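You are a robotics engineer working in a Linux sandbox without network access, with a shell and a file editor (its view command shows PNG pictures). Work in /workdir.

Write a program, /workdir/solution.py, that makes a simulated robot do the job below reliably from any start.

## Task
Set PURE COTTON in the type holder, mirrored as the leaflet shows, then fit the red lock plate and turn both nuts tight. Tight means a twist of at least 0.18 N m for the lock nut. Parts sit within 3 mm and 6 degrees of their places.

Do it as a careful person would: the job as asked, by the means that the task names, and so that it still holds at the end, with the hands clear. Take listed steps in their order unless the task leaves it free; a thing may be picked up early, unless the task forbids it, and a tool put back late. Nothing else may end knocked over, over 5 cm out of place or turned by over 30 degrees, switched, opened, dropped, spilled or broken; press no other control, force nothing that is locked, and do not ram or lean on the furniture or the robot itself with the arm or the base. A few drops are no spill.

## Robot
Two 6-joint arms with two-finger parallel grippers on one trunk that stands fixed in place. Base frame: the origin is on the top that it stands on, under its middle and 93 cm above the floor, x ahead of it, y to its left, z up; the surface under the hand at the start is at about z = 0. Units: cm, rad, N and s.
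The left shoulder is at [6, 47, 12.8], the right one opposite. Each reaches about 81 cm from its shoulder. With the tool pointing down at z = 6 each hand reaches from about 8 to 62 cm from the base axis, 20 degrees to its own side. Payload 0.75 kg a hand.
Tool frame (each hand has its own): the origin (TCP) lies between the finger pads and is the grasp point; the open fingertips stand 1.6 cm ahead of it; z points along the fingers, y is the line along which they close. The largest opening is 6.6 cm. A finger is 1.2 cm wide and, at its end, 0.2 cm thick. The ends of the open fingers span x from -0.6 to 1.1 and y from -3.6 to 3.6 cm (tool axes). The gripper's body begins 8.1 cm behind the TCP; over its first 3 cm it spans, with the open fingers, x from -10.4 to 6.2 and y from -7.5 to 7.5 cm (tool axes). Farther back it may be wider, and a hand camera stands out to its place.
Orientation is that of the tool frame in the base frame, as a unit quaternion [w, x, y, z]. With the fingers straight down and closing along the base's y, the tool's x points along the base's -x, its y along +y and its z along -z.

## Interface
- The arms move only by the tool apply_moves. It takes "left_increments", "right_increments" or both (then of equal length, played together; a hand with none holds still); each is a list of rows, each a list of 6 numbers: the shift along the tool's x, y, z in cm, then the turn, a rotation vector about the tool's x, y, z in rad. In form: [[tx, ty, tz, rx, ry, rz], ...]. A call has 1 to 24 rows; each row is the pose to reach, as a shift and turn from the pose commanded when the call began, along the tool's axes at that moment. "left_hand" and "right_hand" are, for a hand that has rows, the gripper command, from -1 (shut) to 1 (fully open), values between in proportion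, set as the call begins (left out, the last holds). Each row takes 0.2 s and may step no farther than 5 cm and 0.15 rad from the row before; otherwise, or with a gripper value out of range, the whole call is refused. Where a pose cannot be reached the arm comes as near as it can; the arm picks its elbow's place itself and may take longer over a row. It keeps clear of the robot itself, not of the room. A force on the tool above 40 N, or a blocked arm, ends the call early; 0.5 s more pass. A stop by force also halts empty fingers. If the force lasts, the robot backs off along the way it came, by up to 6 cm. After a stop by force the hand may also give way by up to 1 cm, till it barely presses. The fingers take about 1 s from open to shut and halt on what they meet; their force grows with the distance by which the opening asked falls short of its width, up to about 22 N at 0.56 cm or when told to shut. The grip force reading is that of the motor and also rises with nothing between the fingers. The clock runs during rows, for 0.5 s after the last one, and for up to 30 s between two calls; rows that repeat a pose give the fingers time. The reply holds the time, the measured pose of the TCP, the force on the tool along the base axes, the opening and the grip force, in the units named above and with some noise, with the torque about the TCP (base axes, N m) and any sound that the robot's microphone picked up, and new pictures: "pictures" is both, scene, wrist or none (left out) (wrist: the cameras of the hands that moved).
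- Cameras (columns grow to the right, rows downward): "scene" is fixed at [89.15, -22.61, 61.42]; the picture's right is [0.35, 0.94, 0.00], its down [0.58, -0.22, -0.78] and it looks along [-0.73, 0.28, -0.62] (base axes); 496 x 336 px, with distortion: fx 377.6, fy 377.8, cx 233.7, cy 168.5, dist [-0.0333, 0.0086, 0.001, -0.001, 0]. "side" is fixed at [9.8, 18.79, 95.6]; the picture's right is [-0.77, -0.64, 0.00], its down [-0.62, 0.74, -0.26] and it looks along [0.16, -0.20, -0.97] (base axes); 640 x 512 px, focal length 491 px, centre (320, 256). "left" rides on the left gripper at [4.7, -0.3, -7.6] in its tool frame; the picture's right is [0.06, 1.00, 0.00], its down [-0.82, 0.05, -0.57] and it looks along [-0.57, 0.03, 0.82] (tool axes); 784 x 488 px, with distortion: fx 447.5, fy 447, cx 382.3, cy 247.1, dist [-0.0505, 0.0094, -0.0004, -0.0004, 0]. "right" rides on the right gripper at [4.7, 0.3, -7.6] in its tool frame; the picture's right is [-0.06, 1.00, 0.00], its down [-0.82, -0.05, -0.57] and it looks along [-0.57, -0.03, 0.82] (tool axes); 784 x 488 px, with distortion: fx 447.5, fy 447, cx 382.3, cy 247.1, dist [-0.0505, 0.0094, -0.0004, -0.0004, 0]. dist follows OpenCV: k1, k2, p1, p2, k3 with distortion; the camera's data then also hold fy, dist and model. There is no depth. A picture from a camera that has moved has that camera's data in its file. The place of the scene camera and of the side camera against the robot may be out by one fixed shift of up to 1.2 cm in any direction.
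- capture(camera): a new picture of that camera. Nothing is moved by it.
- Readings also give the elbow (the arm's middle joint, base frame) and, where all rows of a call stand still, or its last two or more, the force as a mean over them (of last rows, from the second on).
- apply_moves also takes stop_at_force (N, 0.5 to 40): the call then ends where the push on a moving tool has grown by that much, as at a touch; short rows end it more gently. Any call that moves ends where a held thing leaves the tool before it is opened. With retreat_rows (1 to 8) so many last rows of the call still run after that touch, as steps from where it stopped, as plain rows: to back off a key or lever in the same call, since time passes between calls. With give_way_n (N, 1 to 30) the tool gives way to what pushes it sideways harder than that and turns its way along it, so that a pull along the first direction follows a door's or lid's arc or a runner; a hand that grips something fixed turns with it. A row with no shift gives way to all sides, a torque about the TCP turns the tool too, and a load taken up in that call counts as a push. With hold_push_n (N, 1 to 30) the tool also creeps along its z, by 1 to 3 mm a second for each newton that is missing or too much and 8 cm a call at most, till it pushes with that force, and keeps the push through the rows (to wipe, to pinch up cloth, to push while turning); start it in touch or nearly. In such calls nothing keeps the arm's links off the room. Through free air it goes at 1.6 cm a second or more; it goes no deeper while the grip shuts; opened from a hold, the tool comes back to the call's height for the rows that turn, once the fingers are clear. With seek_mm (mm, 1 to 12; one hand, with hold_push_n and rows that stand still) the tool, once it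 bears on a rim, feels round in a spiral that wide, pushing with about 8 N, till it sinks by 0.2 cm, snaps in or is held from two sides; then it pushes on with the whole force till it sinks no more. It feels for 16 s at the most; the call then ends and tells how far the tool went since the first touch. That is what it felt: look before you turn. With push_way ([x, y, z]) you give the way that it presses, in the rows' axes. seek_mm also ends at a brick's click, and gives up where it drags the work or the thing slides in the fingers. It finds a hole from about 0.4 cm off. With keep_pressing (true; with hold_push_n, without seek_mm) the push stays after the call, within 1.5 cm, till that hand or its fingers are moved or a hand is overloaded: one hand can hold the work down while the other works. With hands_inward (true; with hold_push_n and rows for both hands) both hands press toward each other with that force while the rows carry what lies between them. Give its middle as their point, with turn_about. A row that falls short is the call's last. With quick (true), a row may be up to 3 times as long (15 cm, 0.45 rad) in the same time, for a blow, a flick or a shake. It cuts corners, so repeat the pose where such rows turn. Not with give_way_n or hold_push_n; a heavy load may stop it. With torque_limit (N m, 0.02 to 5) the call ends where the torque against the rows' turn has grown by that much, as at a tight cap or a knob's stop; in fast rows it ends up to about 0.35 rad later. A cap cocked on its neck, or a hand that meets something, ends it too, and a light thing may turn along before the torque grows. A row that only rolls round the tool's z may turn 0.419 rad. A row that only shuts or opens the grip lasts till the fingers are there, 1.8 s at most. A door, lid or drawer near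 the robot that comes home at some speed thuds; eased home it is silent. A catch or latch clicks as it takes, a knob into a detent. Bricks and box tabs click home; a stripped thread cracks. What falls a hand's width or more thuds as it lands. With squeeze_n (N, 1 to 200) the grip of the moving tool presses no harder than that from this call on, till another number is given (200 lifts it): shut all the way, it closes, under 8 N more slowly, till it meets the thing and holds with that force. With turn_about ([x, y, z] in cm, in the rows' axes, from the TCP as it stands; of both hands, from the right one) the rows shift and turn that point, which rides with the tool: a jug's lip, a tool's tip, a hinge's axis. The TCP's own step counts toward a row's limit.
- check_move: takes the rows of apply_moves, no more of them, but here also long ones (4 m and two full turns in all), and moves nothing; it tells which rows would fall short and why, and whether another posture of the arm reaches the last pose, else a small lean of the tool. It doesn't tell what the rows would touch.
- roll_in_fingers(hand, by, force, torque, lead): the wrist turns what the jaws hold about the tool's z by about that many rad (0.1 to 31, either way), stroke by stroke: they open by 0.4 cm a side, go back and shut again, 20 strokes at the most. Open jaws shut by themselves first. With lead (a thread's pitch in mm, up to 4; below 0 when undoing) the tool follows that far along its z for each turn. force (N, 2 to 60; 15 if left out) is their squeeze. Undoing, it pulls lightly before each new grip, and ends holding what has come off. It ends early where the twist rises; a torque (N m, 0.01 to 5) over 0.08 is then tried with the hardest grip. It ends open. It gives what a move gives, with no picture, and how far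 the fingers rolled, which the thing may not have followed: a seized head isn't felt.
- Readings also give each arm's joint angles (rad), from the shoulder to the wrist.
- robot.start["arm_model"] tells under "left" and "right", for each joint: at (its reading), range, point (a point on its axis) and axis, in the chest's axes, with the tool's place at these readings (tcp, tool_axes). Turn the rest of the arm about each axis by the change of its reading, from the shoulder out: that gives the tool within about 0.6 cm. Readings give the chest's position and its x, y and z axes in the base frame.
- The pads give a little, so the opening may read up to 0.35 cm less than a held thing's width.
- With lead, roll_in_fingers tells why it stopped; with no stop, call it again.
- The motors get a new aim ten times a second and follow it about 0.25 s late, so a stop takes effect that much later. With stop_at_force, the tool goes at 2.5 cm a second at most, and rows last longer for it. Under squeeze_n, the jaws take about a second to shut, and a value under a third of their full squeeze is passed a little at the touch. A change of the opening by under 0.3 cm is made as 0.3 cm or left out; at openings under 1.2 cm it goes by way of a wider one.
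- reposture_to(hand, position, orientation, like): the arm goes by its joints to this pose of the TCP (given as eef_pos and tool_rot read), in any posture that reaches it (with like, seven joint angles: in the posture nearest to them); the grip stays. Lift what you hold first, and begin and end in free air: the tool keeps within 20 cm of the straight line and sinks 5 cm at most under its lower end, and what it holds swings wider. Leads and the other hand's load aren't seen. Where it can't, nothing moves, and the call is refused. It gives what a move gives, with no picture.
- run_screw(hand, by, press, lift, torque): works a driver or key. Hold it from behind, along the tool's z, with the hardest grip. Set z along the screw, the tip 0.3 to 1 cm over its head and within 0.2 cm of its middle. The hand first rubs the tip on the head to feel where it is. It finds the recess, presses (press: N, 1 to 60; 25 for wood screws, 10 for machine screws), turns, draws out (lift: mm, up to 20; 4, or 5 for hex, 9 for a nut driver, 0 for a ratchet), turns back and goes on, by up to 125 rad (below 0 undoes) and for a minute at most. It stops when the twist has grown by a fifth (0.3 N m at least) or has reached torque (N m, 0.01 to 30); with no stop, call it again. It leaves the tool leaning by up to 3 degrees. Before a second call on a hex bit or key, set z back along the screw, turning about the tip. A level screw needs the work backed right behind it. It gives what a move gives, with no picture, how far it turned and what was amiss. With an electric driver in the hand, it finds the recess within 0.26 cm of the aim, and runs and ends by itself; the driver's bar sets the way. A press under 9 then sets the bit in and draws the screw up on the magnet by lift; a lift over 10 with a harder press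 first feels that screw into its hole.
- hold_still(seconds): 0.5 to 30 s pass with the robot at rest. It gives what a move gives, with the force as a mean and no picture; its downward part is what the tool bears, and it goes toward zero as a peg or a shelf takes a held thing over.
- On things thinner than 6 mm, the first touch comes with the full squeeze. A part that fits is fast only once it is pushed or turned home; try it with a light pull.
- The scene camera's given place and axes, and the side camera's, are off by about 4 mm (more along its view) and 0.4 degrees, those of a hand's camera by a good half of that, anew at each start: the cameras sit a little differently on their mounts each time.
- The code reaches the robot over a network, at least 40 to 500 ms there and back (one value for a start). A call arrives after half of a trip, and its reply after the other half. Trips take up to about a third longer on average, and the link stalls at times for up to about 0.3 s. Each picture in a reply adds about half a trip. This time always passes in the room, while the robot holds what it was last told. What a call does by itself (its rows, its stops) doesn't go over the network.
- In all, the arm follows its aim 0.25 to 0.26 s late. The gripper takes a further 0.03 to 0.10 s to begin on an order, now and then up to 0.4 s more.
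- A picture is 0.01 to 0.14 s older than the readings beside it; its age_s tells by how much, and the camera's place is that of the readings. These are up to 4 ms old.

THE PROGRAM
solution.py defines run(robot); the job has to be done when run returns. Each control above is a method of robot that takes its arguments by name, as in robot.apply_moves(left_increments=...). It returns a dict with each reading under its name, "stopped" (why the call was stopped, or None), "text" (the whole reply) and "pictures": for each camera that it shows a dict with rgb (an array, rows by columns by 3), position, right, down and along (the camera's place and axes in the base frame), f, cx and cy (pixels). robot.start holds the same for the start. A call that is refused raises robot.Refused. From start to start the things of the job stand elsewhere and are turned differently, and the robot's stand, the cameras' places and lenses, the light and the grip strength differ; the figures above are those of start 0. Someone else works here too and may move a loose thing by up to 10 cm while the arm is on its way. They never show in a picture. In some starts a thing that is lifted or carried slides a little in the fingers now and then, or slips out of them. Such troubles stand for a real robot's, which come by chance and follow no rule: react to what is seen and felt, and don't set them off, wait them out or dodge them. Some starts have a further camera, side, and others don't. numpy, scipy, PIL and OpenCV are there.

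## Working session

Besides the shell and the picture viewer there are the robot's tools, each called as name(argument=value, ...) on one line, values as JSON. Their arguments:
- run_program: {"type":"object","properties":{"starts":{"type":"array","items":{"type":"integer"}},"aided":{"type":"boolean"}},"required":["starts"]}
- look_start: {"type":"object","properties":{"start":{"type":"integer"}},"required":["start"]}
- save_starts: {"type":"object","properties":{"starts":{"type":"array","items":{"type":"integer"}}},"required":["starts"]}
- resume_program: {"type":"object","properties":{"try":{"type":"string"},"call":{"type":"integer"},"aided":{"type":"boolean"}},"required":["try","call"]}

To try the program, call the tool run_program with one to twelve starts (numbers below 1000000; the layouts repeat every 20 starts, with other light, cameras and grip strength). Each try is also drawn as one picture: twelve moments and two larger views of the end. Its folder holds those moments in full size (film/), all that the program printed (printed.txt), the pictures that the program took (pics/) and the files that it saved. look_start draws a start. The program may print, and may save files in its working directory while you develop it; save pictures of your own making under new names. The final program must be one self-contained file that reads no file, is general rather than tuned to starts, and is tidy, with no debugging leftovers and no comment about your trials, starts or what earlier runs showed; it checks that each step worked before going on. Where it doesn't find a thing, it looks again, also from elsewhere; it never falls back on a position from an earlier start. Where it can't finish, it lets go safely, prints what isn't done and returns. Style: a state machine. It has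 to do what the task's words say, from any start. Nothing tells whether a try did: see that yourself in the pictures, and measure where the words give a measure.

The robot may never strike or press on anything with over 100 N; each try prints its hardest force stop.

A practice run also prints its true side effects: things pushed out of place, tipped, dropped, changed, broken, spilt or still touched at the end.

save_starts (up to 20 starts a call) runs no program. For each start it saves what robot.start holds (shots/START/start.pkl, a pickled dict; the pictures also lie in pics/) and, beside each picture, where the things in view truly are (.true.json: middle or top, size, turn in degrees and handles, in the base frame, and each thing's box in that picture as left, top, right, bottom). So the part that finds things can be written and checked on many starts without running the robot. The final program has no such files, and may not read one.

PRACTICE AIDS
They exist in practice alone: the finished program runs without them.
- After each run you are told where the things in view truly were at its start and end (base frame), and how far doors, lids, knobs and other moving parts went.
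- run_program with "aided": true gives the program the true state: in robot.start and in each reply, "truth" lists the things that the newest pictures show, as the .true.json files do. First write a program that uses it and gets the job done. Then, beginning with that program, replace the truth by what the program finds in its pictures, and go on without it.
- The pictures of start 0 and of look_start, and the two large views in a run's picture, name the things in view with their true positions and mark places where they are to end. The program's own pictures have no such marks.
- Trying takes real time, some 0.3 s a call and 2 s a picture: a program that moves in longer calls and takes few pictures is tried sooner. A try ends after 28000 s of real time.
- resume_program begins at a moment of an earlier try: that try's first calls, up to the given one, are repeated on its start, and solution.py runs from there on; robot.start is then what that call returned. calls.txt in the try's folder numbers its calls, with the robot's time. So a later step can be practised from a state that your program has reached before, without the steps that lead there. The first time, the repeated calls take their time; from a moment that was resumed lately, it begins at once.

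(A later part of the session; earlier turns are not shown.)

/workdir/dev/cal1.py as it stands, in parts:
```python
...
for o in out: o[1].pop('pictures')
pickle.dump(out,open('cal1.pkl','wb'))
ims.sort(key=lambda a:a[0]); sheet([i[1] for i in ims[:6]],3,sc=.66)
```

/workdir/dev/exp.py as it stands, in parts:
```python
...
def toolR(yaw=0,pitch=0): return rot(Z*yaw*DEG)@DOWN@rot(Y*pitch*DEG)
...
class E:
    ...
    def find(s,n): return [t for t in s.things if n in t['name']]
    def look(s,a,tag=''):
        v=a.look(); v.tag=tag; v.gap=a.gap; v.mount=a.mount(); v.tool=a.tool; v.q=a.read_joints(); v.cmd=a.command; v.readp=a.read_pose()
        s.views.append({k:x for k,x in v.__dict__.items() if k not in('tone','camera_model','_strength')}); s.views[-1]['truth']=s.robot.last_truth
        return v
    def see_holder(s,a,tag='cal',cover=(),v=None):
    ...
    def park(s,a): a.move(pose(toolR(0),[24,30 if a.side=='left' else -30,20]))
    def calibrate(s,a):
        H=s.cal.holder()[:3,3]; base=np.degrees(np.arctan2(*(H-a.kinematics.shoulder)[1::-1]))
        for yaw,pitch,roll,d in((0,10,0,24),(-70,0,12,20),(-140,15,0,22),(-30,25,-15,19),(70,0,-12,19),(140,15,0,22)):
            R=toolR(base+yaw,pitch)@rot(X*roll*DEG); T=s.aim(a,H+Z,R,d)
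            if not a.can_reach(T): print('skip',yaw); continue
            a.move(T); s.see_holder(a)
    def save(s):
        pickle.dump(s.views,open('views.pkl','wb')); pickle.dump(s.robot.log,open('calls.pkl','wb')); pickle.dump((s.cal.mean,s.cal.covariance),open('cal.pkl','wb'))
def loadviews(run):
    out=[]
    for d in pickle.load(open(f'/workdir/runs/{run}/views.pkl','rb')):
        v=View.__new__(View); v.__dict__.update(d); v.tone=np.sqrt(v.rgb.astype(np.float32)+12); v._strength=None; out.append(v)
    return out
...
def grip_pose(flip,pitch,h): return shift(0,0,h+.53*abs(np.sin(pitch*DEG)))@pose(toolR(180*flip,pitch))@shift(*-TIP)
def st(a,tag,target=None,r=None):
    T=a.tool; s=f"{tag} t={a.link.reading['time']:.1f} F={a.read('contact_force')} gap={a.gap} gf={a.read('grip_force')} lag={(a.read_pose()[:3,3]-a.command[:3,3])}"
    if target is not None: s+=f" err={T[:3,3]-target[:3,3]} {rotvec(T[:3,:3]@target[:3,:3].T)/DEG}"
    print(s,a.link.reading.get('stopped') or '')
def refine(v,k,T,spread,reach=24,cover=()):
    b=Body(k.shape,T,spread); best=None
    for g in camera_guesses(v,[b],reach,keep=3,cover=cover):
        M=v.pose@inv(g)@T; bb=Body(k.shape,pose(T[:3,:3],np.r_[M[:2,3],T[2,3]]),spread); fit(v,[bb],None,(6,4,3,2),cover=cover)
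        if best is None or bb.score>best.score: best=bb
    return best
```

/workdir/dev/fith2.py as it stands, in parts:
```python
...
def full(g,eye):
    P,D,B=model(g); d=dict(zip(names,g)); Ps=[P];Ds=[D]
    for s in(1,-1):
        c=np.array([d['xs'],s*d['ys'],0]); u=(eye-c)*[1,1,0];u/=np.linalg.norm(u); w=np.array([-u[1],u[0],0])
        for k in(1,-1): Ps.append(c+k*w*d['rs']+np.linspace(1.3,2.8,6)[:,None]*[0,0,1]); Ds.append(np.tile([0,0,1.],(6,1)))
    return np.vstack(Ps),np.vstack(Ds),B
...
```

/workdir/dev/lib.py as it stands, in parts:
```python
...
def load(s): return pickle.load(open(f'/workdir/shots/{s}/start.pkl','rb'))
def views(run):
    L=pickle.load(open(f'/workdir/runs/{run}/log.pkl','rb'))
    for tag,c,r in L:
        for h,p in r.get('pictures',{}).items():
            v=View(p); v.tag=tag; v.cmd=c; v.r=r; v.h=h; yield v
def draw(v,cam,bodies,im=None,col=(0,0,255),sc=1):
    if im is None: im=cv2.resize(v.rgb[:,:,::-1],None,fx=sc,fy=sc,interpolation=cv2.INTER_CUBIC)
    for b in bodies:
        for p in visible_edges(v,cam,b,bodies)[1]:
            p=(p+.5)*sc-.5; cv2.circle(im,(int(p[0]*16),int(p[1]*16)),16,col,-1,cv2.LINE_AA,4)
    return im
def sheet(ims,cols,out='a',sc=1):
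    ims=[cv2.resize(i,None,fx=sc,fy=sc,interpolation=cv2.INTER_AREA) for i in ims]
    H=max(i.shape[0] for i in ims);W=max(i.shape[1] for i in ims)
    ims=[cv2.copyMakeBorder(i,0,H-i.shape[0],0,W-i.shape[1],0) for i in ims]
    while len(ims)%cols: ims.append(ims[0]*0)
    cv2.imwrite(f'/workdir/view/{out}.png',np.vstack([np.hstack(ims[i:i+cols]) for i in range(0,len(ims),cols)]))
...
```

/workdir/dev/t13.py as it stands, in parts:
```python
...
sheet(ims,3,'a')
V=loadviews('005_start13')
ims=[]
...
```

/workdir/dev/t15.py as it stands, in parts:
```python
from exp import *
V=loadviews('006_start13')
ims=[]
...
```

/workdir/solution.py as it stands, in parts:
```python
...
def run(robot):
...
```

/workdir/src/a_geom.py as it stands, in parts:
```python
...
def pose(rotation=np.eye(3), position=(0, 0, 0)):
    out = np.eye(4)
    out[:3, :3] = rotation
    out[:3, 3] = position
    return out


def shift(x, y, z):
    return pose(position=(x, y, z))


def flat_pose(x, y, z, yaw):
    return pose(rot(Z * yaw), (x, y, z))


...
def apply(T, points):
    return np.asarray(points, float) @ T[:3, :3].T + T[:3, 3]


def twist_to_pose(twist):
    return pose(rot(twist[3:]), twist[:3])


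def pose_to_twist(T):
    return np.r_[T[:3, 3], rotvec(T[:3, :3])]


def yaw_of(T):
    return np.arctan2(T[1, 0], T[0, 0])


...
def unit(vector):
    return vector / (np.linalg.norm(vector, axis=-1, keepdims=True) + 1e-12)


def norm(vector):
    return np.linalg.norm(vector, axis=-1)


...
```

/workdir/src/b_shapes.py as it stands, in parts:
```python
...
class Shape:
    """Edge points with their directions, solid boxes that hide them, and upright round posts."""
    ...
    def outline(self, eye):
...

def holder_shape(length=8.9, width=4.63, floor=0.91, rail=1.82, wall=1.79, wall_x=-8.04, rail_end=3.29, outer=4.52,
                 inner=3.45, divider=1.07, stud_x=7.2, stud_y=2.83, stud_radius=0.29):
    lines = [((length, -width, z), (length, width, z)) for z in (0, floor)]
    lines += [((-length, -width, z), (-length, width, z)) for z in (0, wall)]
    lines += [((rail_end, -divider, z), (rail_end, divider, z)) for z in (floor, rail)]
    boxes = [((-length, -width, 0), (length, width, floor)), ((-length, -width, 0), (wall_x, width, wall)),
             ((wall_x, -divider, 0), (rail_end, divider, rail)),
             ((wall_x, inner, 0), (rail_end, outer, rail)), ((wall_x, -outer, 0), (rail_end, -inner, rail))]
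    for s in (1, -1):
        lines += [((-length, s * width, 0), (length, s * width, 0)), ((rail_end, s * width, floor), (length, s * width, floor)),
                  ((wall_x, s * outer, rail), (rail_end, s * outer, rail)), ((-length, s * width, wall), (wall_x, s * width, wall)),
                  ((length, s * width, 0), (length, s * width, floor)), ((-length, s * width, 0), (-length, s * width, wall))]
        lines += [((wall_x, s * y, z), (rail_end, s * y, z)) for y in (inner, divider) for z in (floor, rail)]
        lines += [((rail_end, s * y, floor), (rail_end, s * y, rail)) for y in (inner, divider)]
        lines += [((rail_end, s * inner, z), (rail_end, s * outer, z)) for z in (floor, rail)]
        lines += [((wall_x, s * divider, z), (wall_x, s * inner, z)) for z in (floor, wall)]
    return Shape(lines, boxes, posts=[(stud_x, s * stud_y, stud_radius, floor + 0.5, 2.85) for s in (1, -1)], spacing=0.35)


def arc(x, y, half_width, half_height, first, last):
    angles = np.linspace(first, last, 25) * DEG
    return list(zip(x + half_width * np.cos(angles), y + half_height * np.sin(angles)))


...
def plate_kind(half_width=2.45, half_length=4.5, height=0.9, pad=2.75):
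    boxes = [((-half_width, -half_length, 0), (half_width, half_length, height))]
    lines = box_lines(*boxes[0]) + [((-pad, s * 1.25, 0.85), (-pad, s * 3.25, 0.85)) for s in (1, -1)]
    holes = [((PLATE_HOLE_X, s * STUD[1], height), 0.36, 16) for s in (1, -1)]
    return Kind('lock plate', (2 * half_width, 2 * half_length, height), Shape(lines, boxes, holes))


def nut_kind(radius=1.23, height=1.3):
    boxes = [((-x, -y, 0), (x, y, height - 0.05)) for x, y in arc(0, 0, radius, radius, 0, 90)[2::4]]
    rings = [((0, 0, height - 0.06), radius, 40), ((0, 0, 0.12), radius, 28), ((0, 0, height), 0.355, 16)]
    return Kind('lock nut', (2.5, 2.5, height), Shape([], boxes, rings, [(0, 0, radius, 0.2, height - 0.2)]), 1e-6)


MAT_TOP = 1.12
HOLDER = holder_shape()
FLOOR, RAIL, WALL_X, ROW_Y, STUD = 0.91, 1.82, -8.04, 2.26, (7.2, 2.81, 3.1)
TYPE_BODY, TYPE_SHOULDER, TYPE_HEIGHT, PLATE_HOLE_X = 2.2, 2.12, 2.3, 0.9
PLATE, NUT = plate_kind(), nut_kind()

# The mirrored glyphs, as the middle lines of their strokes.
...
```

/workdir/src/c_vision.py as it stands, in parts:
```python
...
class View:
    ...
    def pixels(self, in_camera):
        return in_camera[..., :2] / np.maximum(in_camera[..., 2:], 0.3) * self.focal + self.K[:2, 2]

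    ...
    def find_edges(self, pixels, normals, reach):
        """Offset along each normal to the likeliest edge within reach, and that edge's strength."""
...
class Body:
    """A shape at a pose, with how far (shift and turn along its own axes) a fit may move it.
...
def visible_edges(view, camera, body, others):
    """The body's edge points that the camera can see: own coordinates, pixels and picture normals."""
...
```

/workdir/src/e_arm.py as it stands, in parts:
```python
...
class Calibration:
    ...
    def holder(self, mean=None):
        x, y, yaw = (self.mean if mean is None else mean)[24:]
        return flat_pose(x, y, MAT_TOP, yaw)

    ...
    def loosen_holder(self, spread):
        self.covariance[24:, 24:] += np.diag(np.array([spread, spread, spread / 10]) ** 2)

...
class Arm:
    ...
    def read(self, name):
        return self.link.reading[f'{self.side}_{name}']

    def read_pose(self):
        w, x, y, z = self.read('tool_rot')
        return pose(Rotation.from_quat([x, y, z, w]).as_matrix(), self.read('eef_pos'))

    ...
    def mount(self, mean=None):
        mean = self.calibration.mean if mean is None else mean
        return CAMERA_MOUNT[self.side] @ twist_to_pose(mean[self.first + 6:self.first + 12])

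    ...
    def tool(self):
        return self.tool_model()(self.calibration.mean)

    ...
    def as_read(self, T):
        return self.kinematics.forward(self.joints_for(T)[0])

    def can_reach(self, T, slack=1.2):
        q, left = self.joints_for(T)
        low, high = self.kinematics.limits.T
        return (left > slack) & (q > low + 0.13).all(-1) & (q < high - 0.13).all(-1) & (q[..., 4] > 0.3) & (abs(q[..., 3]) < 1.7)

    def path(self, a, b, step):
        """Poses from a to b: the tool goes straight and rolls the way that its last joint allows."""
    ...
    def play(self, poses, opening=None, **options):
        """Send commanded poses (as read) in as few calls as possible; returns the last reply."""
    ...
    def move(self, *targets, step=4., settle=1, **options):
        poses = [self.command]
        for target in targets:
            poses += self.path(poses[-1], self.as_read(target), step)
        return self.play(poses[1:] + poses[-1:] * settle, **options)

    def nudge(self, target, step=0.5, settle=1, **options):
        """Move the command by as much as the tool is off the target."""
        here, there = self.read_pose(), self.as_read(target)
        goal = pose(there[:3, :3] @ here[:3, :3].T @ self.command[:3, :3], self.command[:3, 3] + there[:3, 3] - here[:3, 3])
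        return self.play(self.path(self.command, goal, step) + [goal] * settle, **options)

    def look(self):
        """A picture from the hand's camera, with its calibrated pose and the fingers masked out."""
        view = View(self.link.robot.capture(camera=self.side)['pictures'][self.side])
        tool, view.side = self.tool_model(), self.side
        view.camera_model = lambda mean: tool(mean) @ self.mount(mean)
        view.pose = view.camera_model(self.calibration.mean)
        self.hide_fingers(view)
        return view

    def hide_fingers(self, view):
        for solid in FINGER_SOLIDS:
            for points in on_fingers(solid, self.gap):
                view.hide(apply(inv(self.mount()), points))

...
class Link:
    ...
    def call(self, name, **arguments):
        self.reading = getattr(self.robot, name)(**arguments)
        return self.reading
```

View /workdir/view/a.png

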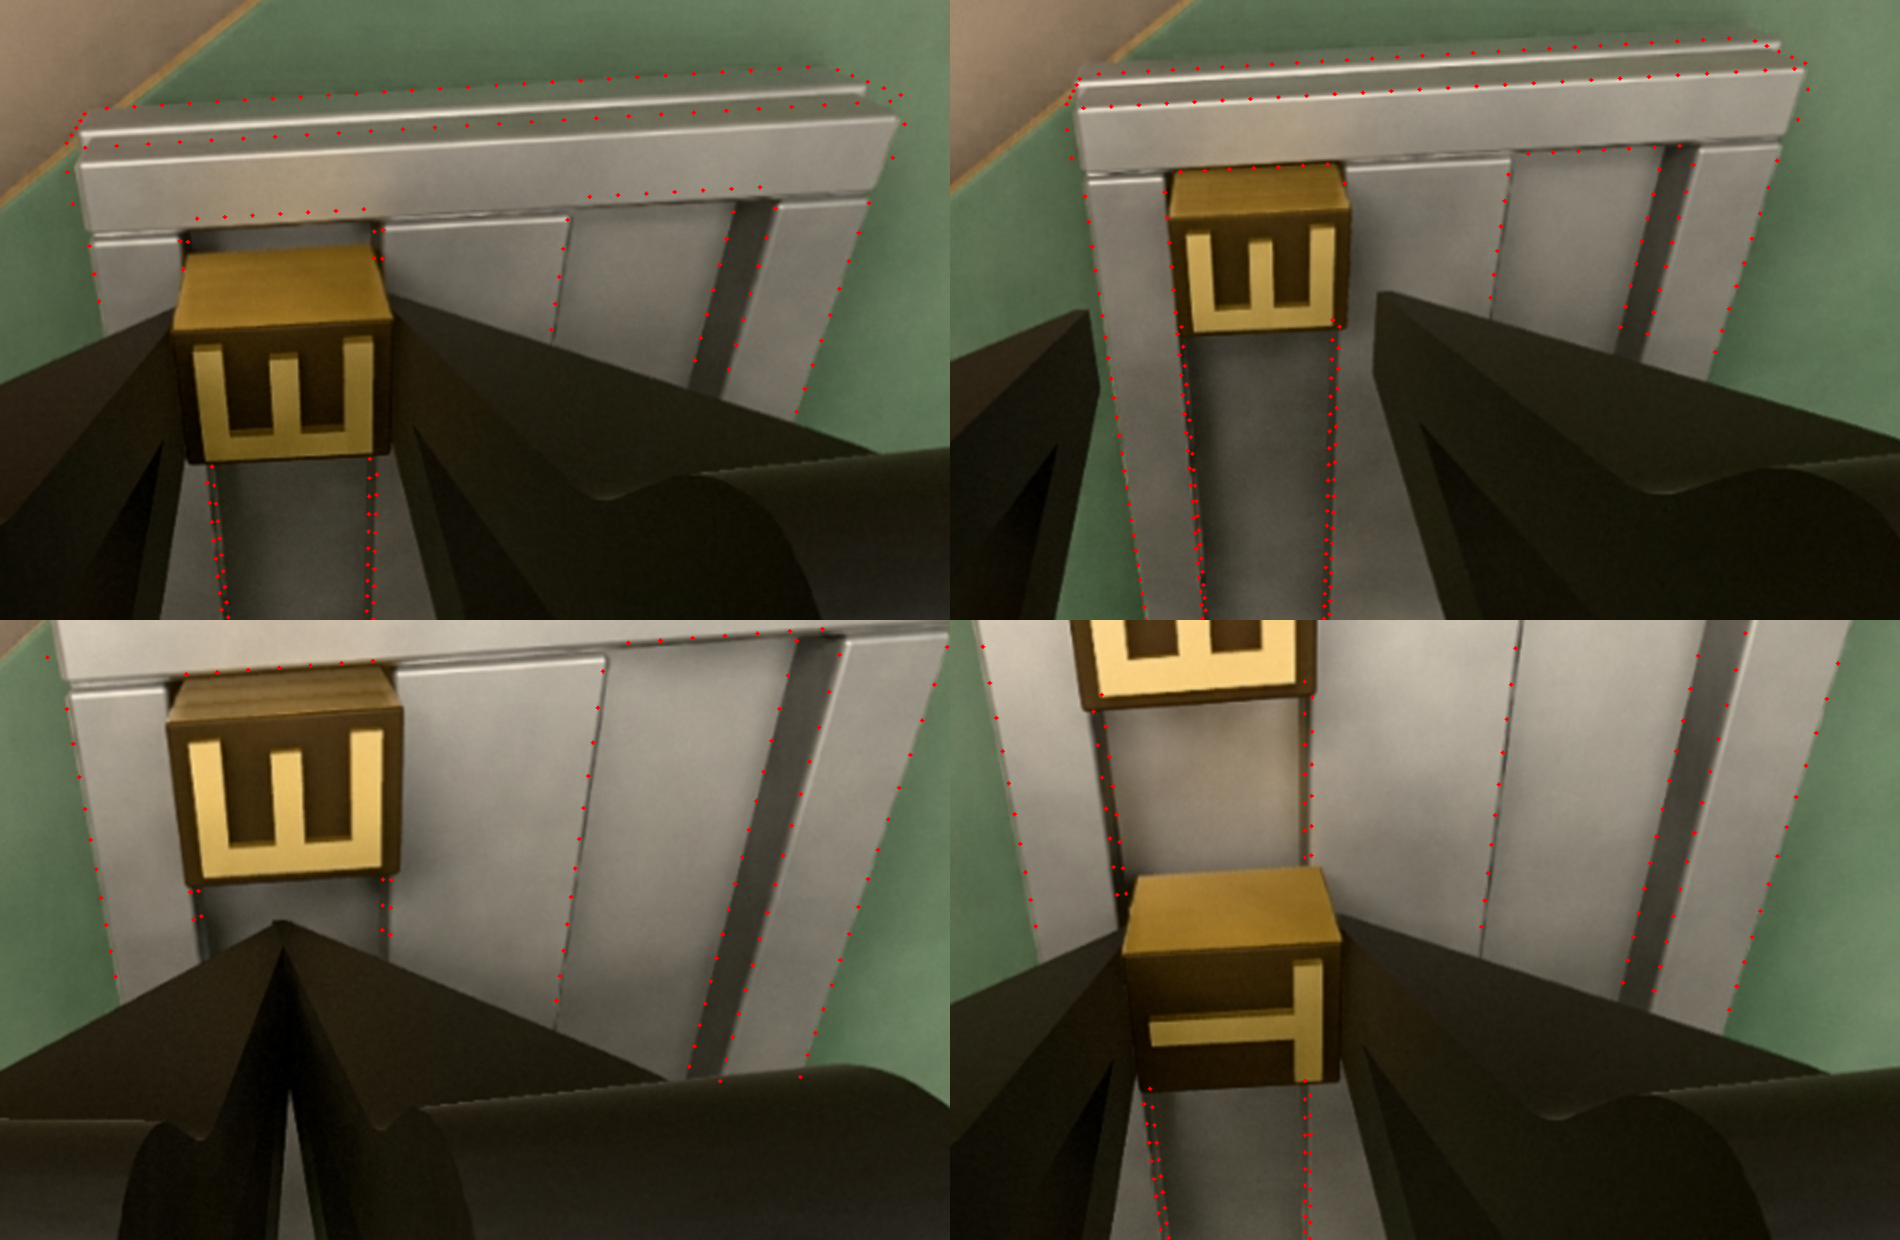

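```bash
cd /workdir/dev; cat > fith3.py <<'EOF'
from exp import *
from scipy.optimize import least_squares
from scipy.sparse import lil_matrix
G=dict(length=8.88,width=4.58,floor=1.0,foot=0.04,rail=1.9,wall=1.9,wall_back=-8.8,wall_x=-8.02,rail_end=3.29,outer=4.5,inner=3.45,divider=1.07,stud_x=7.2,stud_y=2.81,stud_radius=.29,fl=8.9,fw=4.6,low_in=3.45,low_div=1.07)
names=list(G)
def lines(length,width,floor,foot,rail,wall,wall_back,wall_x,rail_end,outer,inner,divider,stud_x,stud_y,stud_radius,fl,fw,low_in,low_div):
    L=[((rail_end,-divider,z),(rail_end,divider,z)) for z in(floor,rail)]
    L+=[((wall_back,-outer,wall),(wall_back,outer,wall)),((wall_x,-outer,wall),(wall_x,outer,wall))]
    B=[((-length,-width,foot),(length,width,floor)),((wall_back,-outer,foot),(wall_x,outer,wall)),((wall_x,-divider,foot),(rail_end,divider,rail)),((wall_x,inner,foot),(rail_end,outer,rail)),((wall_x,-outer,foot),(rail_end,-inner,rail))]
    for s in(1,-1):
        L+=[((s*length,-width,floor),(s*length,width,floor)),((s*fl,-fw,foot),(s*fl,fw,foot)),((-fl,s*fw,foot),(fl,s*fw,foot)),((-length,s*width,floor),(length,s*width,floor)),((wall_back,s*outer,rail),(rail_end,s*outer,rail))]
        L+=[((wall_x,s*y,rail),(rail_end,s*y,rail)) for y in(inner,divider)]+[((wall_x,s*y,floor),(rail_end,s*y,floor)) for y in(low_in,low_div)]
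        L+=[((rail_end,s*y,floor),(rail_end,s*y,rail)) for y in(inner,divider)]+[((rail_end,s*inner,z),(rail_end,s*outer,z)) for z in(floor,rail)]
        L+=[((wall_x,s*divider,floor),(wall_x,s*inner,floor))]
    return np.array(L,float),B
L0,_=lines(**G); cnt=[max(1,int(round(norm(b-a)/.35))) for a,b in L0]
idx=np.repeat(np.arange(len(L0)),cnt); tt=np.concatenate([(np.arange(c)+.7)/(c+.4) for c in cnt])[:,None]
def shape(g):
    d=dict(zip(names,g)); L,B=lines(**d); s=Shape([],B,posts=[(d['stud_x'],k*d['stud_y'],d['stud_radius'],1.5,2.85) for k in(1,-1)])
    s.points=L[idx,0]*(1-tt)+L[idx,1]*tt; s.tangents=unit(L[idx,1]-L[idx,0]); return s
V=[]
for run in('005_start13','006_start13'):
    for i,v in enumerate(loadviews(run)):
        if getattr(v,'fitted',None) is None: continue
        v.cov=[]
        if run[2]=='6' and i>5:
            if i not in(8,11,13,22,26,29,36,40): continue
            if i>20: v.cov.append((TYPES['E'].shape,shift(WALL_X+.83,-ROW_Y,1.0)))
            v.heldb=[Body(TYPES['E' if i<20 else 'T'].shape,v.held,held=True)] if not 20<i<34 else []
        v.cam=shift(0,0,.09)@inv(v.holder)@v.fitted; V.append(v)
D=pickle.load(open('cal1.pkl','rb')); print(type(D),len(D),type(D[0]),[type(x) for x in D[0]] if not isinstance(D[0],dict) else D[0].keys())
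pickle.dump([v.__dict__ for v in V[:0]],open('/tmp/x','wb'))
EOF
python3 fith3.py; cat cal1.py
```

```text
<class 'list'> 62 <class 'tuple'> [<class 'str'>, <class 'dict'>, <class 'numpy.ndarray'>, <class 'dict'>, <class 'float'>, <class 'numpy.ndarray'>, <class 'numpy.ndarray'>, <class 'int'>]
from lib import *
H=flat_pose(34,.6,1.12,-np.pi/2); out=[]; ims=[]
for v in views('004_start1'):
    if v.tag!='cal': continue
    cv2.fillPoly(v.clear,[np.array([(0,200),(250,140),(262,200),(180,488),(0,488)]),np.array([(784,210),(530,140),(520,200),(615,488),(784,488)])],0)
    t=time.time(); best=None
    for g in camera_guesses(v,[Body(HOLDER,H)],66,np.arange(-7,8,1.5)*DEG,6):
        b=Body(HOLDER,H); cam,info=fit(v,[b],np.array([1,1,1,.06,.06,.06]),(10,7,5,3,2,2),g)
        if best is None or b.score>best[0]: best=(b.score,cam,info,b.count)
    out.append((v.h,v.r,v.pose,v.cmd)+best); print(v.h[0],round(best[0],2),best[3],pose_to_twist(inv(v.pose)@best[1])*[1,1,1,57.3,57.3,57.3],round(time.time()-t,2)) if len(out)%4==0 else 0
    ims.append((best[0],label(draw(v,best[1],[Body(HOLDER,H)]),round(best[0],2))))
for o in out: o[1].pop('pictures')
pickle.dump(out,open('cal1.pkl','wb'))
ims.sort(key=lambda a:a[0]); sheet([i[1] for i in ims[:6]],3,sc=.66)
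```

```bash
cd /workdir/dev; sed -i '$d' fith3.py; cat >> fith3.py <<'EOF'
H=flat_pose(34,.6,1.12,-np.pi/2); k=0
for v in views('004_start1'):
    if v.tag!='cal': continue
    d=D[k]; k+=1
    if v.h=='left' and d[4]>.75:
        cv2.fillPoly(v.clear,[np.array([(0,200),(250,140),(262,200),(180,488),(0,488)]),np.array([(784,210),(530,140),(520,200),(615,488),(784,488)])],0)
        v.cam=shift(0,0,.09)@inv(H)@d[5]; v.cov=[]; V.append(v)
print(len(V))
g=np.array(list(G.values())); g0=g.copy(); ng=len(g)
for it,reach in enumerate((4,4,3,3,2,2,2)):
    C=[]; S=shape(g)
    for v in V:
        b=Body(S,np.eye(4)); cov=[Body(*c) for c in v.cov]+getattr(v,'heldb',[])
        eye=v.cam[:3,3]; allp,_=S.outline(eye)
        p,px,nr=visible_edges(v,v.cam,b,[b]+cov); ii=np.array([norm(allp-q).argmin() for q in p])
        off,stg=v.find_edges(px,nr,reach); C.append((ii,px+off[:,None]*nr,nr,np.clip((stg-.2)/.5,0,1),eye))
    def res(z):
        S=shape(z[:ng]); o=[]
        for k,(v,(ii,q,nr,w,eye)) in enumerate(zip(V,C)):
            P=S.outline(eye)[0][ii]; e=((v.pixels(apply(inv(v.cam@twist_to_pose(z[ng+6*k:ng+6*k+6])),P))-q)*nr).sum(1)/.7
            o.append(np.sign(e)*np.sqrt(np.log1p(e*e)*w))
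        pw=np.full(ng,10.); pw[[names.index('floor'),names.index('length')]]=3000
        return np.concatenate(o+[(z[:ng]-g0)*pw])
    M=lil_matrix((sum(len(c[0]) for c in C)+ng,ng+6*len(V))); M[:,:ng]=1; a=0
    for k,c in enumerate(C): M[a:a+len(c[0]),ng+6*k:ng+6*k+6]=1; a+=len(c[0])
    s=least_squares(res,np.r_[g,np.zeros(6*len(V))],jac_sparsity=M,max_nfev=15,x_scale='jac'); g=s.x[:ng]
    for k,v in enumerate(V): v.cam=v.cam@twist_to_pose(s.x[ng+6*k:ng+6*k+6])
    if it%2==0: print(np.median(abs(s.fun)).round(3),dict(zip(names,g.round(3).tolist())))
ims=[]
for v in [V[i] for i in(0,3,14,17,19,24,28,33,36)]:
    ims.append(draw(v,v.cam,[Body(shape(g),np.eye(4))])[:380,100:700])
sheet(ims,3,'a')
EOF
time python3 fith3.py
```

```text
<class 'list'> 62 <class 'tuple'> [<class 'str'>, <class 'dict'>, <class 'numpy.ndarray'>, <class 'dict'>, <class 'float'>, <class 'numpy.ndarray'>, <class 'numpy.ndarray'>, <class 'int'>]
53
0.381 {'length': 8.88, 'width': 4.591, 'floor': 1.0, 'foot': 0.045, 'rail': 1.895, 'wall': 1.928, 'wall_back': -8.786, 'wall_x': -7.964, 'rail_end': 3.328, 'outer': 4.481, 'inner': 3.448, 'divider': 1.06, 'stud_x': 7.188, 'stud_y': 2.797, 'stud_radius': 0.277, 'fl': 8.743, 'fw': 4.588, 'low_in': 3.411, 'low_div': 1.053}
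0.326 {'length': 8.88, 'width': 4.603, 'floor': 1.0, 'foot': -0.186, 'rail': 1.887, 'wall': 1.955, 'wall_back': -8.803, 'wall_x': -8.001, 'rail_end': 3.32, 'outer': 4.489, 'inner': 3.458, 'divider': 1.061, 'stud_x': 7.188, 'stud_y': 2.805, 'stud_radius': 0.28, 'fl': 8.921, 'fw': 4.6, 'low_in': 3.413, 'low_div': 1.07}
0.335 {'length': 8.88, 'width': 4.601, 'floor': 1.0, 'foot': -0.044, 'rail': 1.898, 'wall': 1.958, 'wall_back': -8.802, 'wall_x': -8.001, 'rail_end': 3.321, 'outer': 4.486, 'inner': 3.454, 'divider': 1.061, 'stud_x': 7.191, 'stud_y': 2.803, 'stud_radius': 0.285, 'fl': 8.955, 'fw': 4.581, 'low_in': 3.413, 'low_div': 1.094}
0.329 {'length': 8.88, 'width': 4.602, 'floor': 1.0, 'foot': -0.009, 'rail': 1.891, 'wall': 1.956, 'wall_back': -8.802, 'wall_x': -8.001, 'rail_end': 3.319, 'outer': 4.486, 'inner': 3.454, 'divider': 1.062, 'stud_x': 7.191, 'stud_y': 2.804, 'stud_radius': 0.286, 'fl': 8.962, 'fw': 4.591, 'low_in': 3.412, 'low_div': 1.103}
real	0m31.927s
user	0m45.881s
sys	0m0.627s
```

View /workdir/view/a.png

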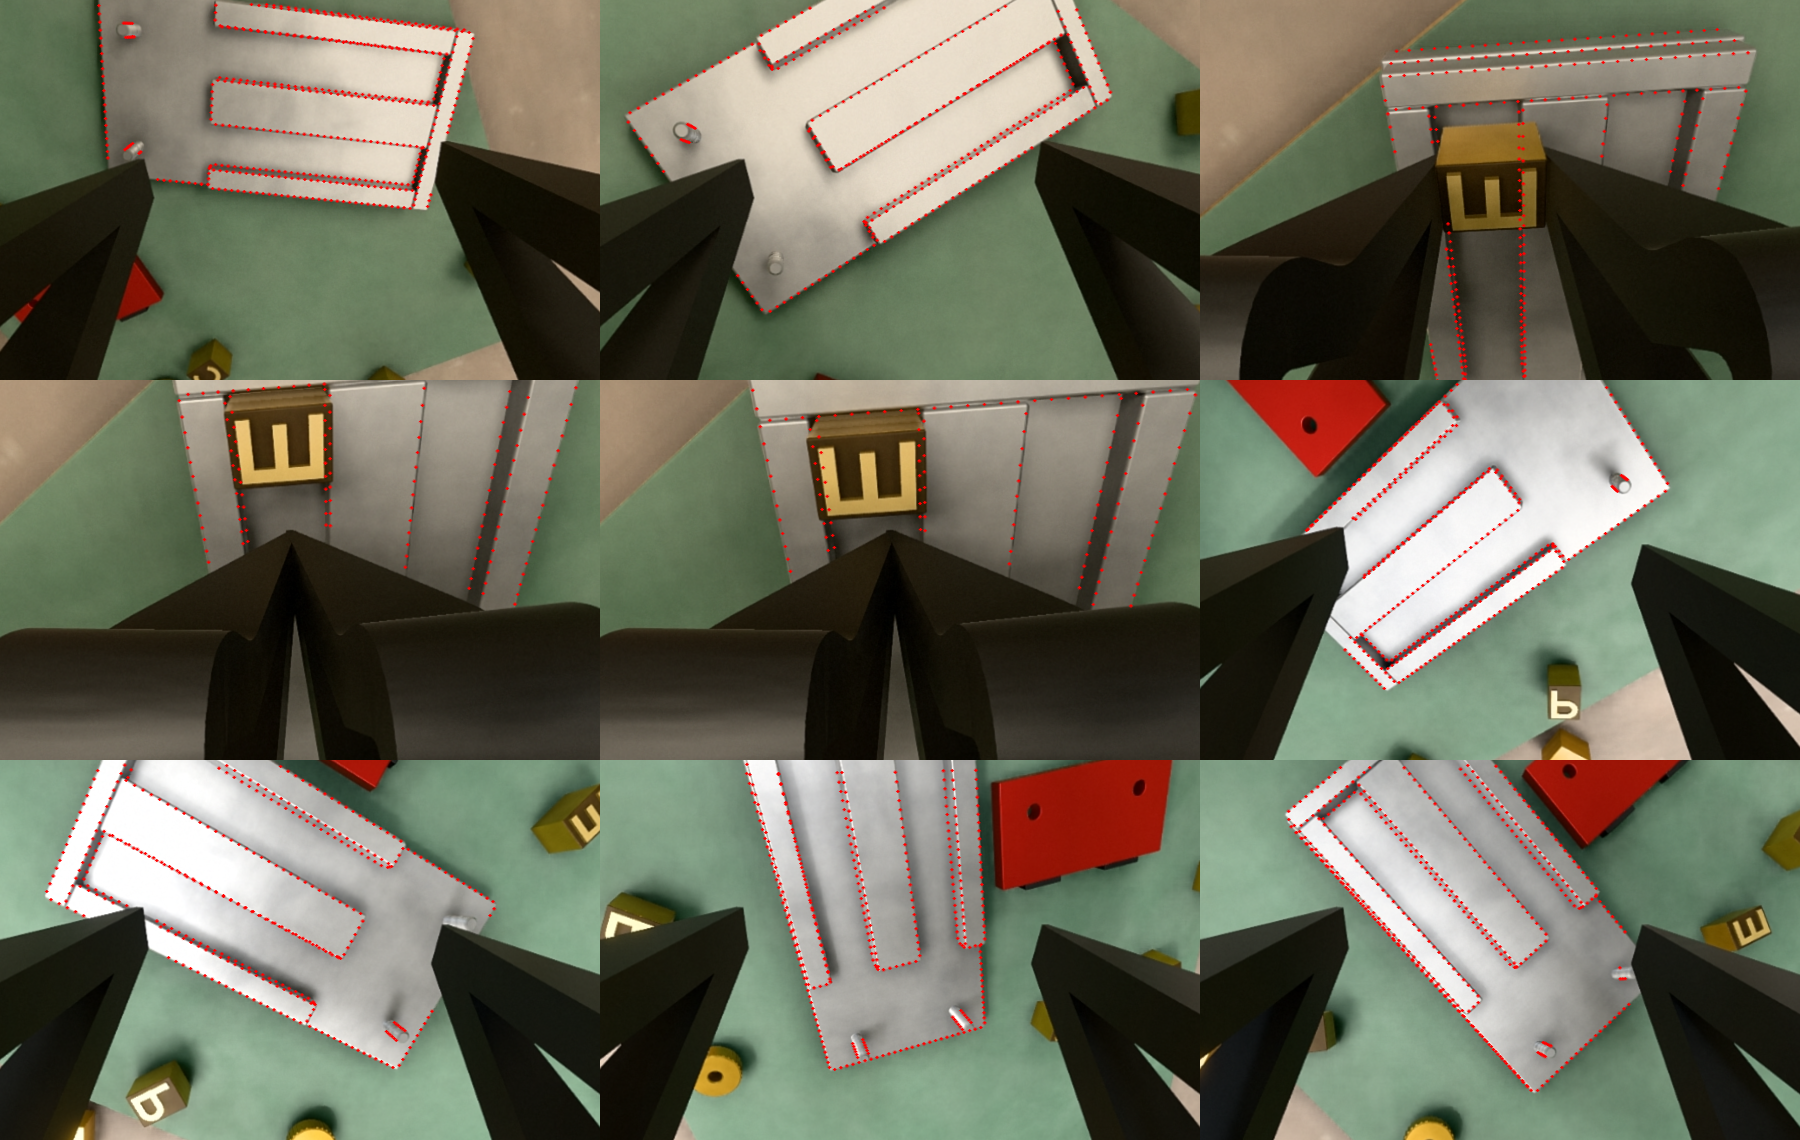

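```bash
cd /workdir; python3 - <<'EOF'
import re
s=open('src/b_shapes.py').read()
a=s.index('def holder_shape'); b=s.index('def arc(')
s=s[:a]+'''def holder_shape(length=8.88, width=4.6, wall=1.96, wall_back=-8.8, outer=4.49):
    lines = [((x, -outer, wall), (x, outer, wall)) for x in (wall_back, WALL_X)]
    lines += [((RAIL_END, -1.06, z), (RAIL_END, 1.06, z)) for z in (FLOOR, RAIL)]
    boxes = [((-length, -width, 0), (length, width, FLOOR)), ((wall_back, -outer, 0), (WALL_X, outer, wall)),
             ((WALL_X, -1.06, 0), (RAIL_END, 1.06, RAIL)),
             ((WALL_X, 3.45, 0), (RAIL_END, outer, RAIL)), ((WALL_X, -outer, 0), (RAIL_END, -3.45, RAIL))]
    for s in (1, -1):
        lines += [((s * length, -width, z), (s * length, width, z)) for z in (0, FLOOR)]
        lines += [((-length, s * width, z), (length, s * width, z)) for z in (0, FLOOR)]
        lines += [((WALL_X, s * y, z), (RAIL_END, s * y, z))
                  for y, z in ((outer, RAIL), (3.455, RAIL), (1.06, RAIL), (3.41, FLOOR), (1.1, FLOOR))]
        lines += [((RAIL_END, s * y, FLOOR), (RAIL_END, s * y, RAIL)) for y in (3.45, 1.06)]
        lines += [((RAIL_END, s * 3.45, z), (RAIL_END, s * outer, z)) for z in (FLOOR, RAIL)]
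        lines += [((WALL_X, s * 1.1, FLOOR), (WALL_X, s * 3.41, FLOOR))]
    return Shape(lines, boxes, posts=[(STUD_X, s * STUD_Y, 0.285, FLOOR + 0.5, 2.9) for s in (1, -1)], spacing=0.35)


'''+s[b:]
s=s.replace('''MAT_TOP = 1.12
HOLDER = holder_shape()
FLOOR, RAIL, WALL_X, ROW_Y, STUD = 0.91, 1.82, -8.04, 2.26, (7.2, 2.81, 3.1)
TYPE_BODY, TYPE_SHOULDER, TYPE_HEIGHT, PLATE_HOLE_X = 2.2, 2.12, 2.3, 0.9
PLATE, NUT = plate_kind(), nut_kind()
''','''MAT_TOP, MAT_SIZE = 1.12, np.array([33., 46.])
TYPE_BODY, TYPE_SHOULDER, TYPE_HEIGHT, PLATE_HOLE_X = 2.2, 2.12, 2.3, 0.9

# The holder's x runs from its end wall to its studs; heights count from its underside.
FLOOR, RAIL, WALL_X, RAIL_END, ROW_Y = 1.0, 1.9, -8.0, 3.32, 2.257
STUD_X, STUD_Y, STUD_TOP = 7.2, 2.8, 3.1
HOLDER, PLATE, NUT = holder_shape(), plate_kind(), nut_kind()
''').replace('s * STUD[1]','s * STUD_Y')
open('src/b_shapes.py','w').write(s)
s=open('src/e_arm.py').read()
a=s.index('    def nudge('); b=s.index('    def look(')
s=s[:a]+'''    def nudge(self, target, step=0.5, settle=1, **options):
        """Move the command by as much as the tool is off the target, but never upward.

        The shoulder sticks when it has to turn back, and the elbow then throws the tool sideways.
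        """
        here, there = self.read_pose(), self.as_read(target)
        by = there[:3, 3] - here[:3, 3]
        by[2] = min(by[2], 0)
        goal = pose(there[:3, :3] @ here[:3, :3].T @ self.command[:3, :3], self.command[:3, 3] + by)
        return self.play(self.path(self.command, goal, step) + [goal] * settle, **options)

    def lift(self, by, **options):
        """Go straight along `by`, first putting the command as far ahead of the tool as it was behind."""
        here = self.read_pose()
        lag = inv(self.command) @ here
        first = here @ lag if here[2, 3] > self.command[2, 3] else self.command
        return self.play([first] + self.path(first, shift(*by) @ first, 1.5), **options)

'''+s[b:]
open('src/e_arm.py','w').write(s)
EOF
cat > solution.py <<'EOF'
import sys; sys.path.insert(0,'/workdir/dev')
from exp import *
def run(robot):
    e=E(robot); L,a=e.arms['left'],e.arms['right']; cal=e.cal
    try:
        e.park(L); e.calibrate(a); fitted=[]
        def pick(k,P,G,op):
            a.move(shift(0,0,5)@a.tool,shift(0,0,8)@P@G,shift(0,0,3.)@P@G,opening=op); st(a,'over',shift(0,0,3)@P@G)
            b=refine(e.look(a,'over'),k,P,np.array([.5,.5,.15,.005,.005,.05])); print(b.score,b.pose[:3,3]-P[:3,3]); P=b.pose
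            for z in(.5,0,0): a.nudge(shift(0,0,z)@P@G,step=1); st(a,'at',P@G)
            a.play([a.command]*5,opening=0); st(a,'shut',P@G)
            held=inv(a.tool)@P; held[1,3]=0
            a.lift(Z*5); st(a,'up')
            v=e.look(a,'held'); b=Body(k.shape,inv(a.mount())@held,np.array([.3,.1,.3,.03,.1,.03]),True); fit(v,[b],None,(14,8,4,2,2))
            print('held',b.score,pose_to_twist(inv(held)@a.mount()@b.pose)*[1,1,1,57,57,57],b.error,(a.mount()@b.pose)[:3,3]); e.views[-1]['held']=b.pose
            return b
        def see(b,S,tag):
            v=e.look(a,tag); b.spread=np.array([.1,.1,.1,.02,.02,.01]); fit(v,[b],None,(6,3,2)); e.views[-1]['held']=b.pose
            cal.loosen_holder(.05)
            sc,cam,_=e.see_holder(a,tag,[b]+[Body(kk.shape,cal.holder()@SS) for kk,SS in fitted],v)
            H=v.pose@inv(cam)@e.views[-1]['holder']
            rel=inv(S)@inv(H)@v.pose@b.pose; print('   rel',pose_to_twist(rel)*[1,1,1,57,57,57],'%.2f'%b.score)
            return H
        def rel(H,b,S): r=inv(H@S)@a.tool@a.mount()@b.pose; return pose_to_twist(r)*[1,1,1,57,57,57]
        def servo(H,b,S,z):
            for i in range(4):
                a.nudge(H@S@shift(0,0,z)@inv(a.mount()@b.pose)); r=rel(H,b,S); st(a,f'servo {r}')
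                if norm(r[:2])<.035 and r[2]<z+.1: break
        t=e.find('plate')[0]; P=flat_pose(*t['centre'][:2],MAT_TOP,t['yaw']*DEG)@shift(.15,0,0); S=shift(STUD_X-PLATE_HOLE_X,0,FLOOR)
        GG=lambda f,p: pose(rot(Z*np.pi/2))@grip_pose(f,p,.3)
        _,f,p=min((abs(p),f,p) for f in(0,1) for p in(0,-10,10,-20,20,30,-30) if a.can_reach(np.array([M@shift(0,0,z)@GG(f,p) for M in(P,cal.holder()@S) for z in(0,6)])).all())
        print(f,p); b=pick(PLATE,P,GG(f,p),6.4)
        T=cal.holder()@S@shift(0,0,4)@inv(a.mount()@b.pose); a.move(shift(0,0,2.5)@T,T)
        H=see(b,S,'above'); servo(H,b,S,2.6); H=see(b,S,'near'); servo(H,b,S,2.5)
        for z in(2.3,2.0,1.7,1.2,.8):
            a.nudge(H@S@shift(0,0,z)@inv(a.mount()@b.pose)); st(a,f'down {z} {rel(H,b,S)}')
            if rel(H,b,S)[2]>z+.45: print('BLOCKED'); break
        see(b,S,'down')
        a.play([a.command]*3,opening=5.8); st(a,'open'); a.lift(Z*5); e.look(a,'after'); fitted.append((PLATE,S))
        t=min(e.find('nut'),key=lambda t:t['centre'][1]); S=shift(STUD_X,-STUD_Y,FLOOR+.9)
        base=np.arctan2(*(cal.holder()[:3,3]-a.kinematics.shoulder)[1::-1])
        P=flat_pose(*t['centre'][:2],MAT_TOP,base); G=pose(toolR(0),[0,0,.45+1.62]); S=S@pose(rot(Z*(base-yaw_of(cal.holder()))))
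        b=pick(NUT,P,G,4.2)
        T=cal.holder()@S@shift(0,0,3)@inv(a.mount()@b.pose); a.move(shift(0,0,2.5)@T,T)
        H=see(b,S,'above'); servo(H,b,S,1.7); H=see(b,S,'near'); servo(H,b,S,1.6)
        for z in(1.4,1.2,1.0,.8,.6,.4,.2):
            a.nudge(H@S@shift(0,0,z)@inv(a.mount()@b.pose)); st(a,f'down {z} {rel(H,b,S)}')
            if rel(H,b,S)[2]>z+.25: print('CONTACT'); break
        see(b,S,'down')
        for by in(3.1,6.3,12.6,31,31,31):
            r=e.link.call('roll_in_fingers',hand='right',by=by,force=15,torque=.25,lead=1.0); a.command=a.read_pose()
            print([l for l in r['text'].split('\n') if not l.startswith(('left','chest'))],[k for k in r if not k.startswith(('left','right'))]); st(a,f'roll {rel(H,b,S)}'); e.look(a,'roll')
            print([t for t in e.robot.last_truth if 'nut' in t['name'] or 'holder' in t['name']])
            if r['stopped']: break
        a.play([a.command]*3,opening=4); a.lift(Z*5); e.look(a,'end')
    finally: e.save()
EOF
```

```text
(no output)
```

run_program(starts=[13], aided=true)

```text
start 13: the program ran to its end; ended at 189 s after 73 calls; force stops 0; side effects: none; picture: runs/007_start13/film.png
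truly, at the start (base frame, cm): type holder middle [25.7, -2.6, 2.7], turned -32.0 degrees; diamond type middle [17.9, 11.5, 2.3], turned 39.0 degrees; letter e type middle [22.3, -15.6, 2.3], turned 88.0 degrees; letter r type middle [20.5, -22.5, 2.3], turned -12.0 degrees; letter u type middle [31.9, -15.6, 2.3], turned 150.0 degrees; letter p type middle [43.4, -3.7, 2.3], turned -55.0 degrees; diamond type middle [31.5, -29.9, 1.1], turned 13.0 degrees; letter n type middle [48.6, -10.4, 2.3], turned -151.0 degrees; letter o type middle [48.3, 11.1, 2.3], turned -2.0 degrees; letter t type middle [19.6, -26.5, 2.3], turned 159.0 degrees; letter t type middle [27.0, 18.1, 2.3], turned -154.0 degrees; letter o type middle [43.9, -24.9, 2.3], turned -114.0 degrees; letter c type middle [37.2, 10.5, 2.3], turned 103.0 degrees; lock plate middle [42.0, 2.5, 1.6], turned -90.0 degrees; lock nut middle [45.6, -20.0, 1.8], turned 175.0 degrees; lock nut middle [41.6, 11.9, 1.8], turned 146.0 degrees
truly, at the end (base frame, cm): type holder middle [25.8, -2.6, 2.7], turned -31.0 degrees; diamond type middle [17.9, 11.5, 2.3], turned 39.0 degrees; letter e type middle [22.3, -15.6, 2.3], turned 88.0 degrees; letter r type middle [20.5, -22.5, 2.3], turned -12.0 degrees; letter u type middle [31.9, -15.6, 2.3], turned 151.0 degrees; letter p type middle [43.4, -3.7, 2.3], turned -55.0 degrees; diamond type middle [31.5, -29.9, 1.1], turned 13.0 degrees; letter n type middle [48.6, -10.4, 2.3], turned -150.0 degrees; letter o type middle [48.3, 11.1, 2.3], turned -2.0 degrees; letter t type middle [19.6, -26.5, 2.3], turned 159.0 degrees; letter t type middle [27.0, 18.1, 2.3], turned -154.0 degrees; letter o type middle [43.9, -24.9, 2.3], turned -114.0 degrees; letter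 c type middle [37.2, 10.5, 2.3], turned 103.0 degrees; lock plate middle [31.0, -5.7, 2.6], turned -31.0 degrees; lock nut middle [30.5, -8.7, 4.2], turned 10.0 degrees; lock nut middle [41.6, 11.9, 1.8], turned 146.0 degrees
[-0.01  0.13  1.15  0.08  0.07 -0.03] t=80.3 F=[-4.8, -8.2, 1.2] gap=2.34 gf=23.1 lag=[-0.07 -0.12  0.38] 
down 0.8 [ 0.15  0.17  1.06  0.2  -0.16  0.12] t=81.3 F=[-4.0, -4.8, 6.1] gap=2.34 gf=23.0 lag=[-0.17  0.08  0.64] 
CONTACT
down right reach 14 0 score 0.79 True miss [ 0.15 -0.09  0.06  0.22 -0.53 -0.11] holder [ 25.35  -2.42 -31.38]
   rel [ 0.11 -0.04  1.16 -1.46 -0.99 -0.44] 0.76
['time: 152.8', 'right_eef_pos: [31.05, -8.74, 4.64]', 'right_tool_rot: [0.026, 0.853, 0.521, -0.017]', 'right_contact_force: [0.9, -0.5, 2.0]', 'right_mean force: [0.28, -0.24, 2.46]', 'right_wrist_torque: [0.2, -0.12, -0.02]', 'right_finger_gap: 6.6', 'right_grip_force: 0.0', 'right_joint angles: [1.005, 0.485, 0.0, 1.496, -0.033, 1.213, 3.061]', 'right_elbow: [16.3, -30.72, 36.61]', 'fingers rolled: 2.845', 'strokes: 5'] ['stopped', 'text', 'time', 'chest position', 'chest axes', 'fingers rolled', 'strokes', 'truth', 'pictures']
roll [ -0.06  -0.35  -0.38  10.67  -1.89 176.99] t=152.8 F=[0.9, -0.5, 2.0] gap=6.6 gf=0.0 lag=[0. 0. 0.] 
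[{'name': 'type holder', 'centre': [25.7, -2.6, 2.7], 'size': [17.8, 9.2, 3.1], 'yaw': -32.0, 'tilt': 0, 'foot_top_z': [1.1, 4.2]}, {'name': 'lock nut', 'centre': [30.4, -8.7, 4.2], 'size': [2.5, 2.5, 1.3], 'yaw': 12.0, 'tilt': 0, 'foot_top_z': [3.6, 4.9]}, {'name': 'lock nut', 'centre': [41.6, 11.9, 1.8], 'size': [2.5, 2.5, 1.3], 'yaw': 146.0, 'tilt': 0, 'foot_top_z': [1.1, 2.4]}]
['time: 186.2', 'right_eef_pos: [30.53, -8.69, 4.79]', 'right_tool_rot: [0.028, 0.766, 0.642, -0.026]', 'right_contact_force: [2.6, 5.4, 1.9]', 'right_wrist_torque: [-0.31, 0.12, 0.03]', 'right_finger_gap: 2.38', 'right_grip_force: 13.6', 'right_joint angles: [1.018, 0.485, 0.0, 1.492, -0.04, 1.229, 2.779]', 'right_elbow: [16.1, -30.6, 36.58]', 'fingers rolled: 0.052', 'strokes: 3', 'stopped: the arm has no room for the strokes'] ['stopped', 'text', 'time', 'chest position', 'chest axes', 'fingers rolled', 'strokes', 'truth', 'pictures']
roll [  -0.25    0.08   -0.22  -10.86    1.63 -163.42] t=186.2 F=[2.6, 5.4, 1.9] gap=2.38 gf=13.6 lag=[0. 0. 0.] the arm has no room for the strokes
[{'name': 'type holder', 'centre': [25.8, -2.6, 2.7], 'size': [17.8, 9.2, 3.1], 'yaw': -31.0, 'tilt': 0, 'foot_top_z': [1.1, 4.2]}, {'name': 'lock nut', 'centre': [30.5, -8.7, 4.2], 'size': [2.5, 2.5, 1.3], 'yaw': 10.0, 'tilt': 0, 'foot_top_z': [3.6, 4.9]}, {'name': 'lock nut', 'centre': [41.6, 11.9, 1.8], 'size': [2.5, 2.5, 1.3], 'yaw': 146.0, 'tilt': 0, 'foot_top_z': [1.1, 2.4]}]
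```

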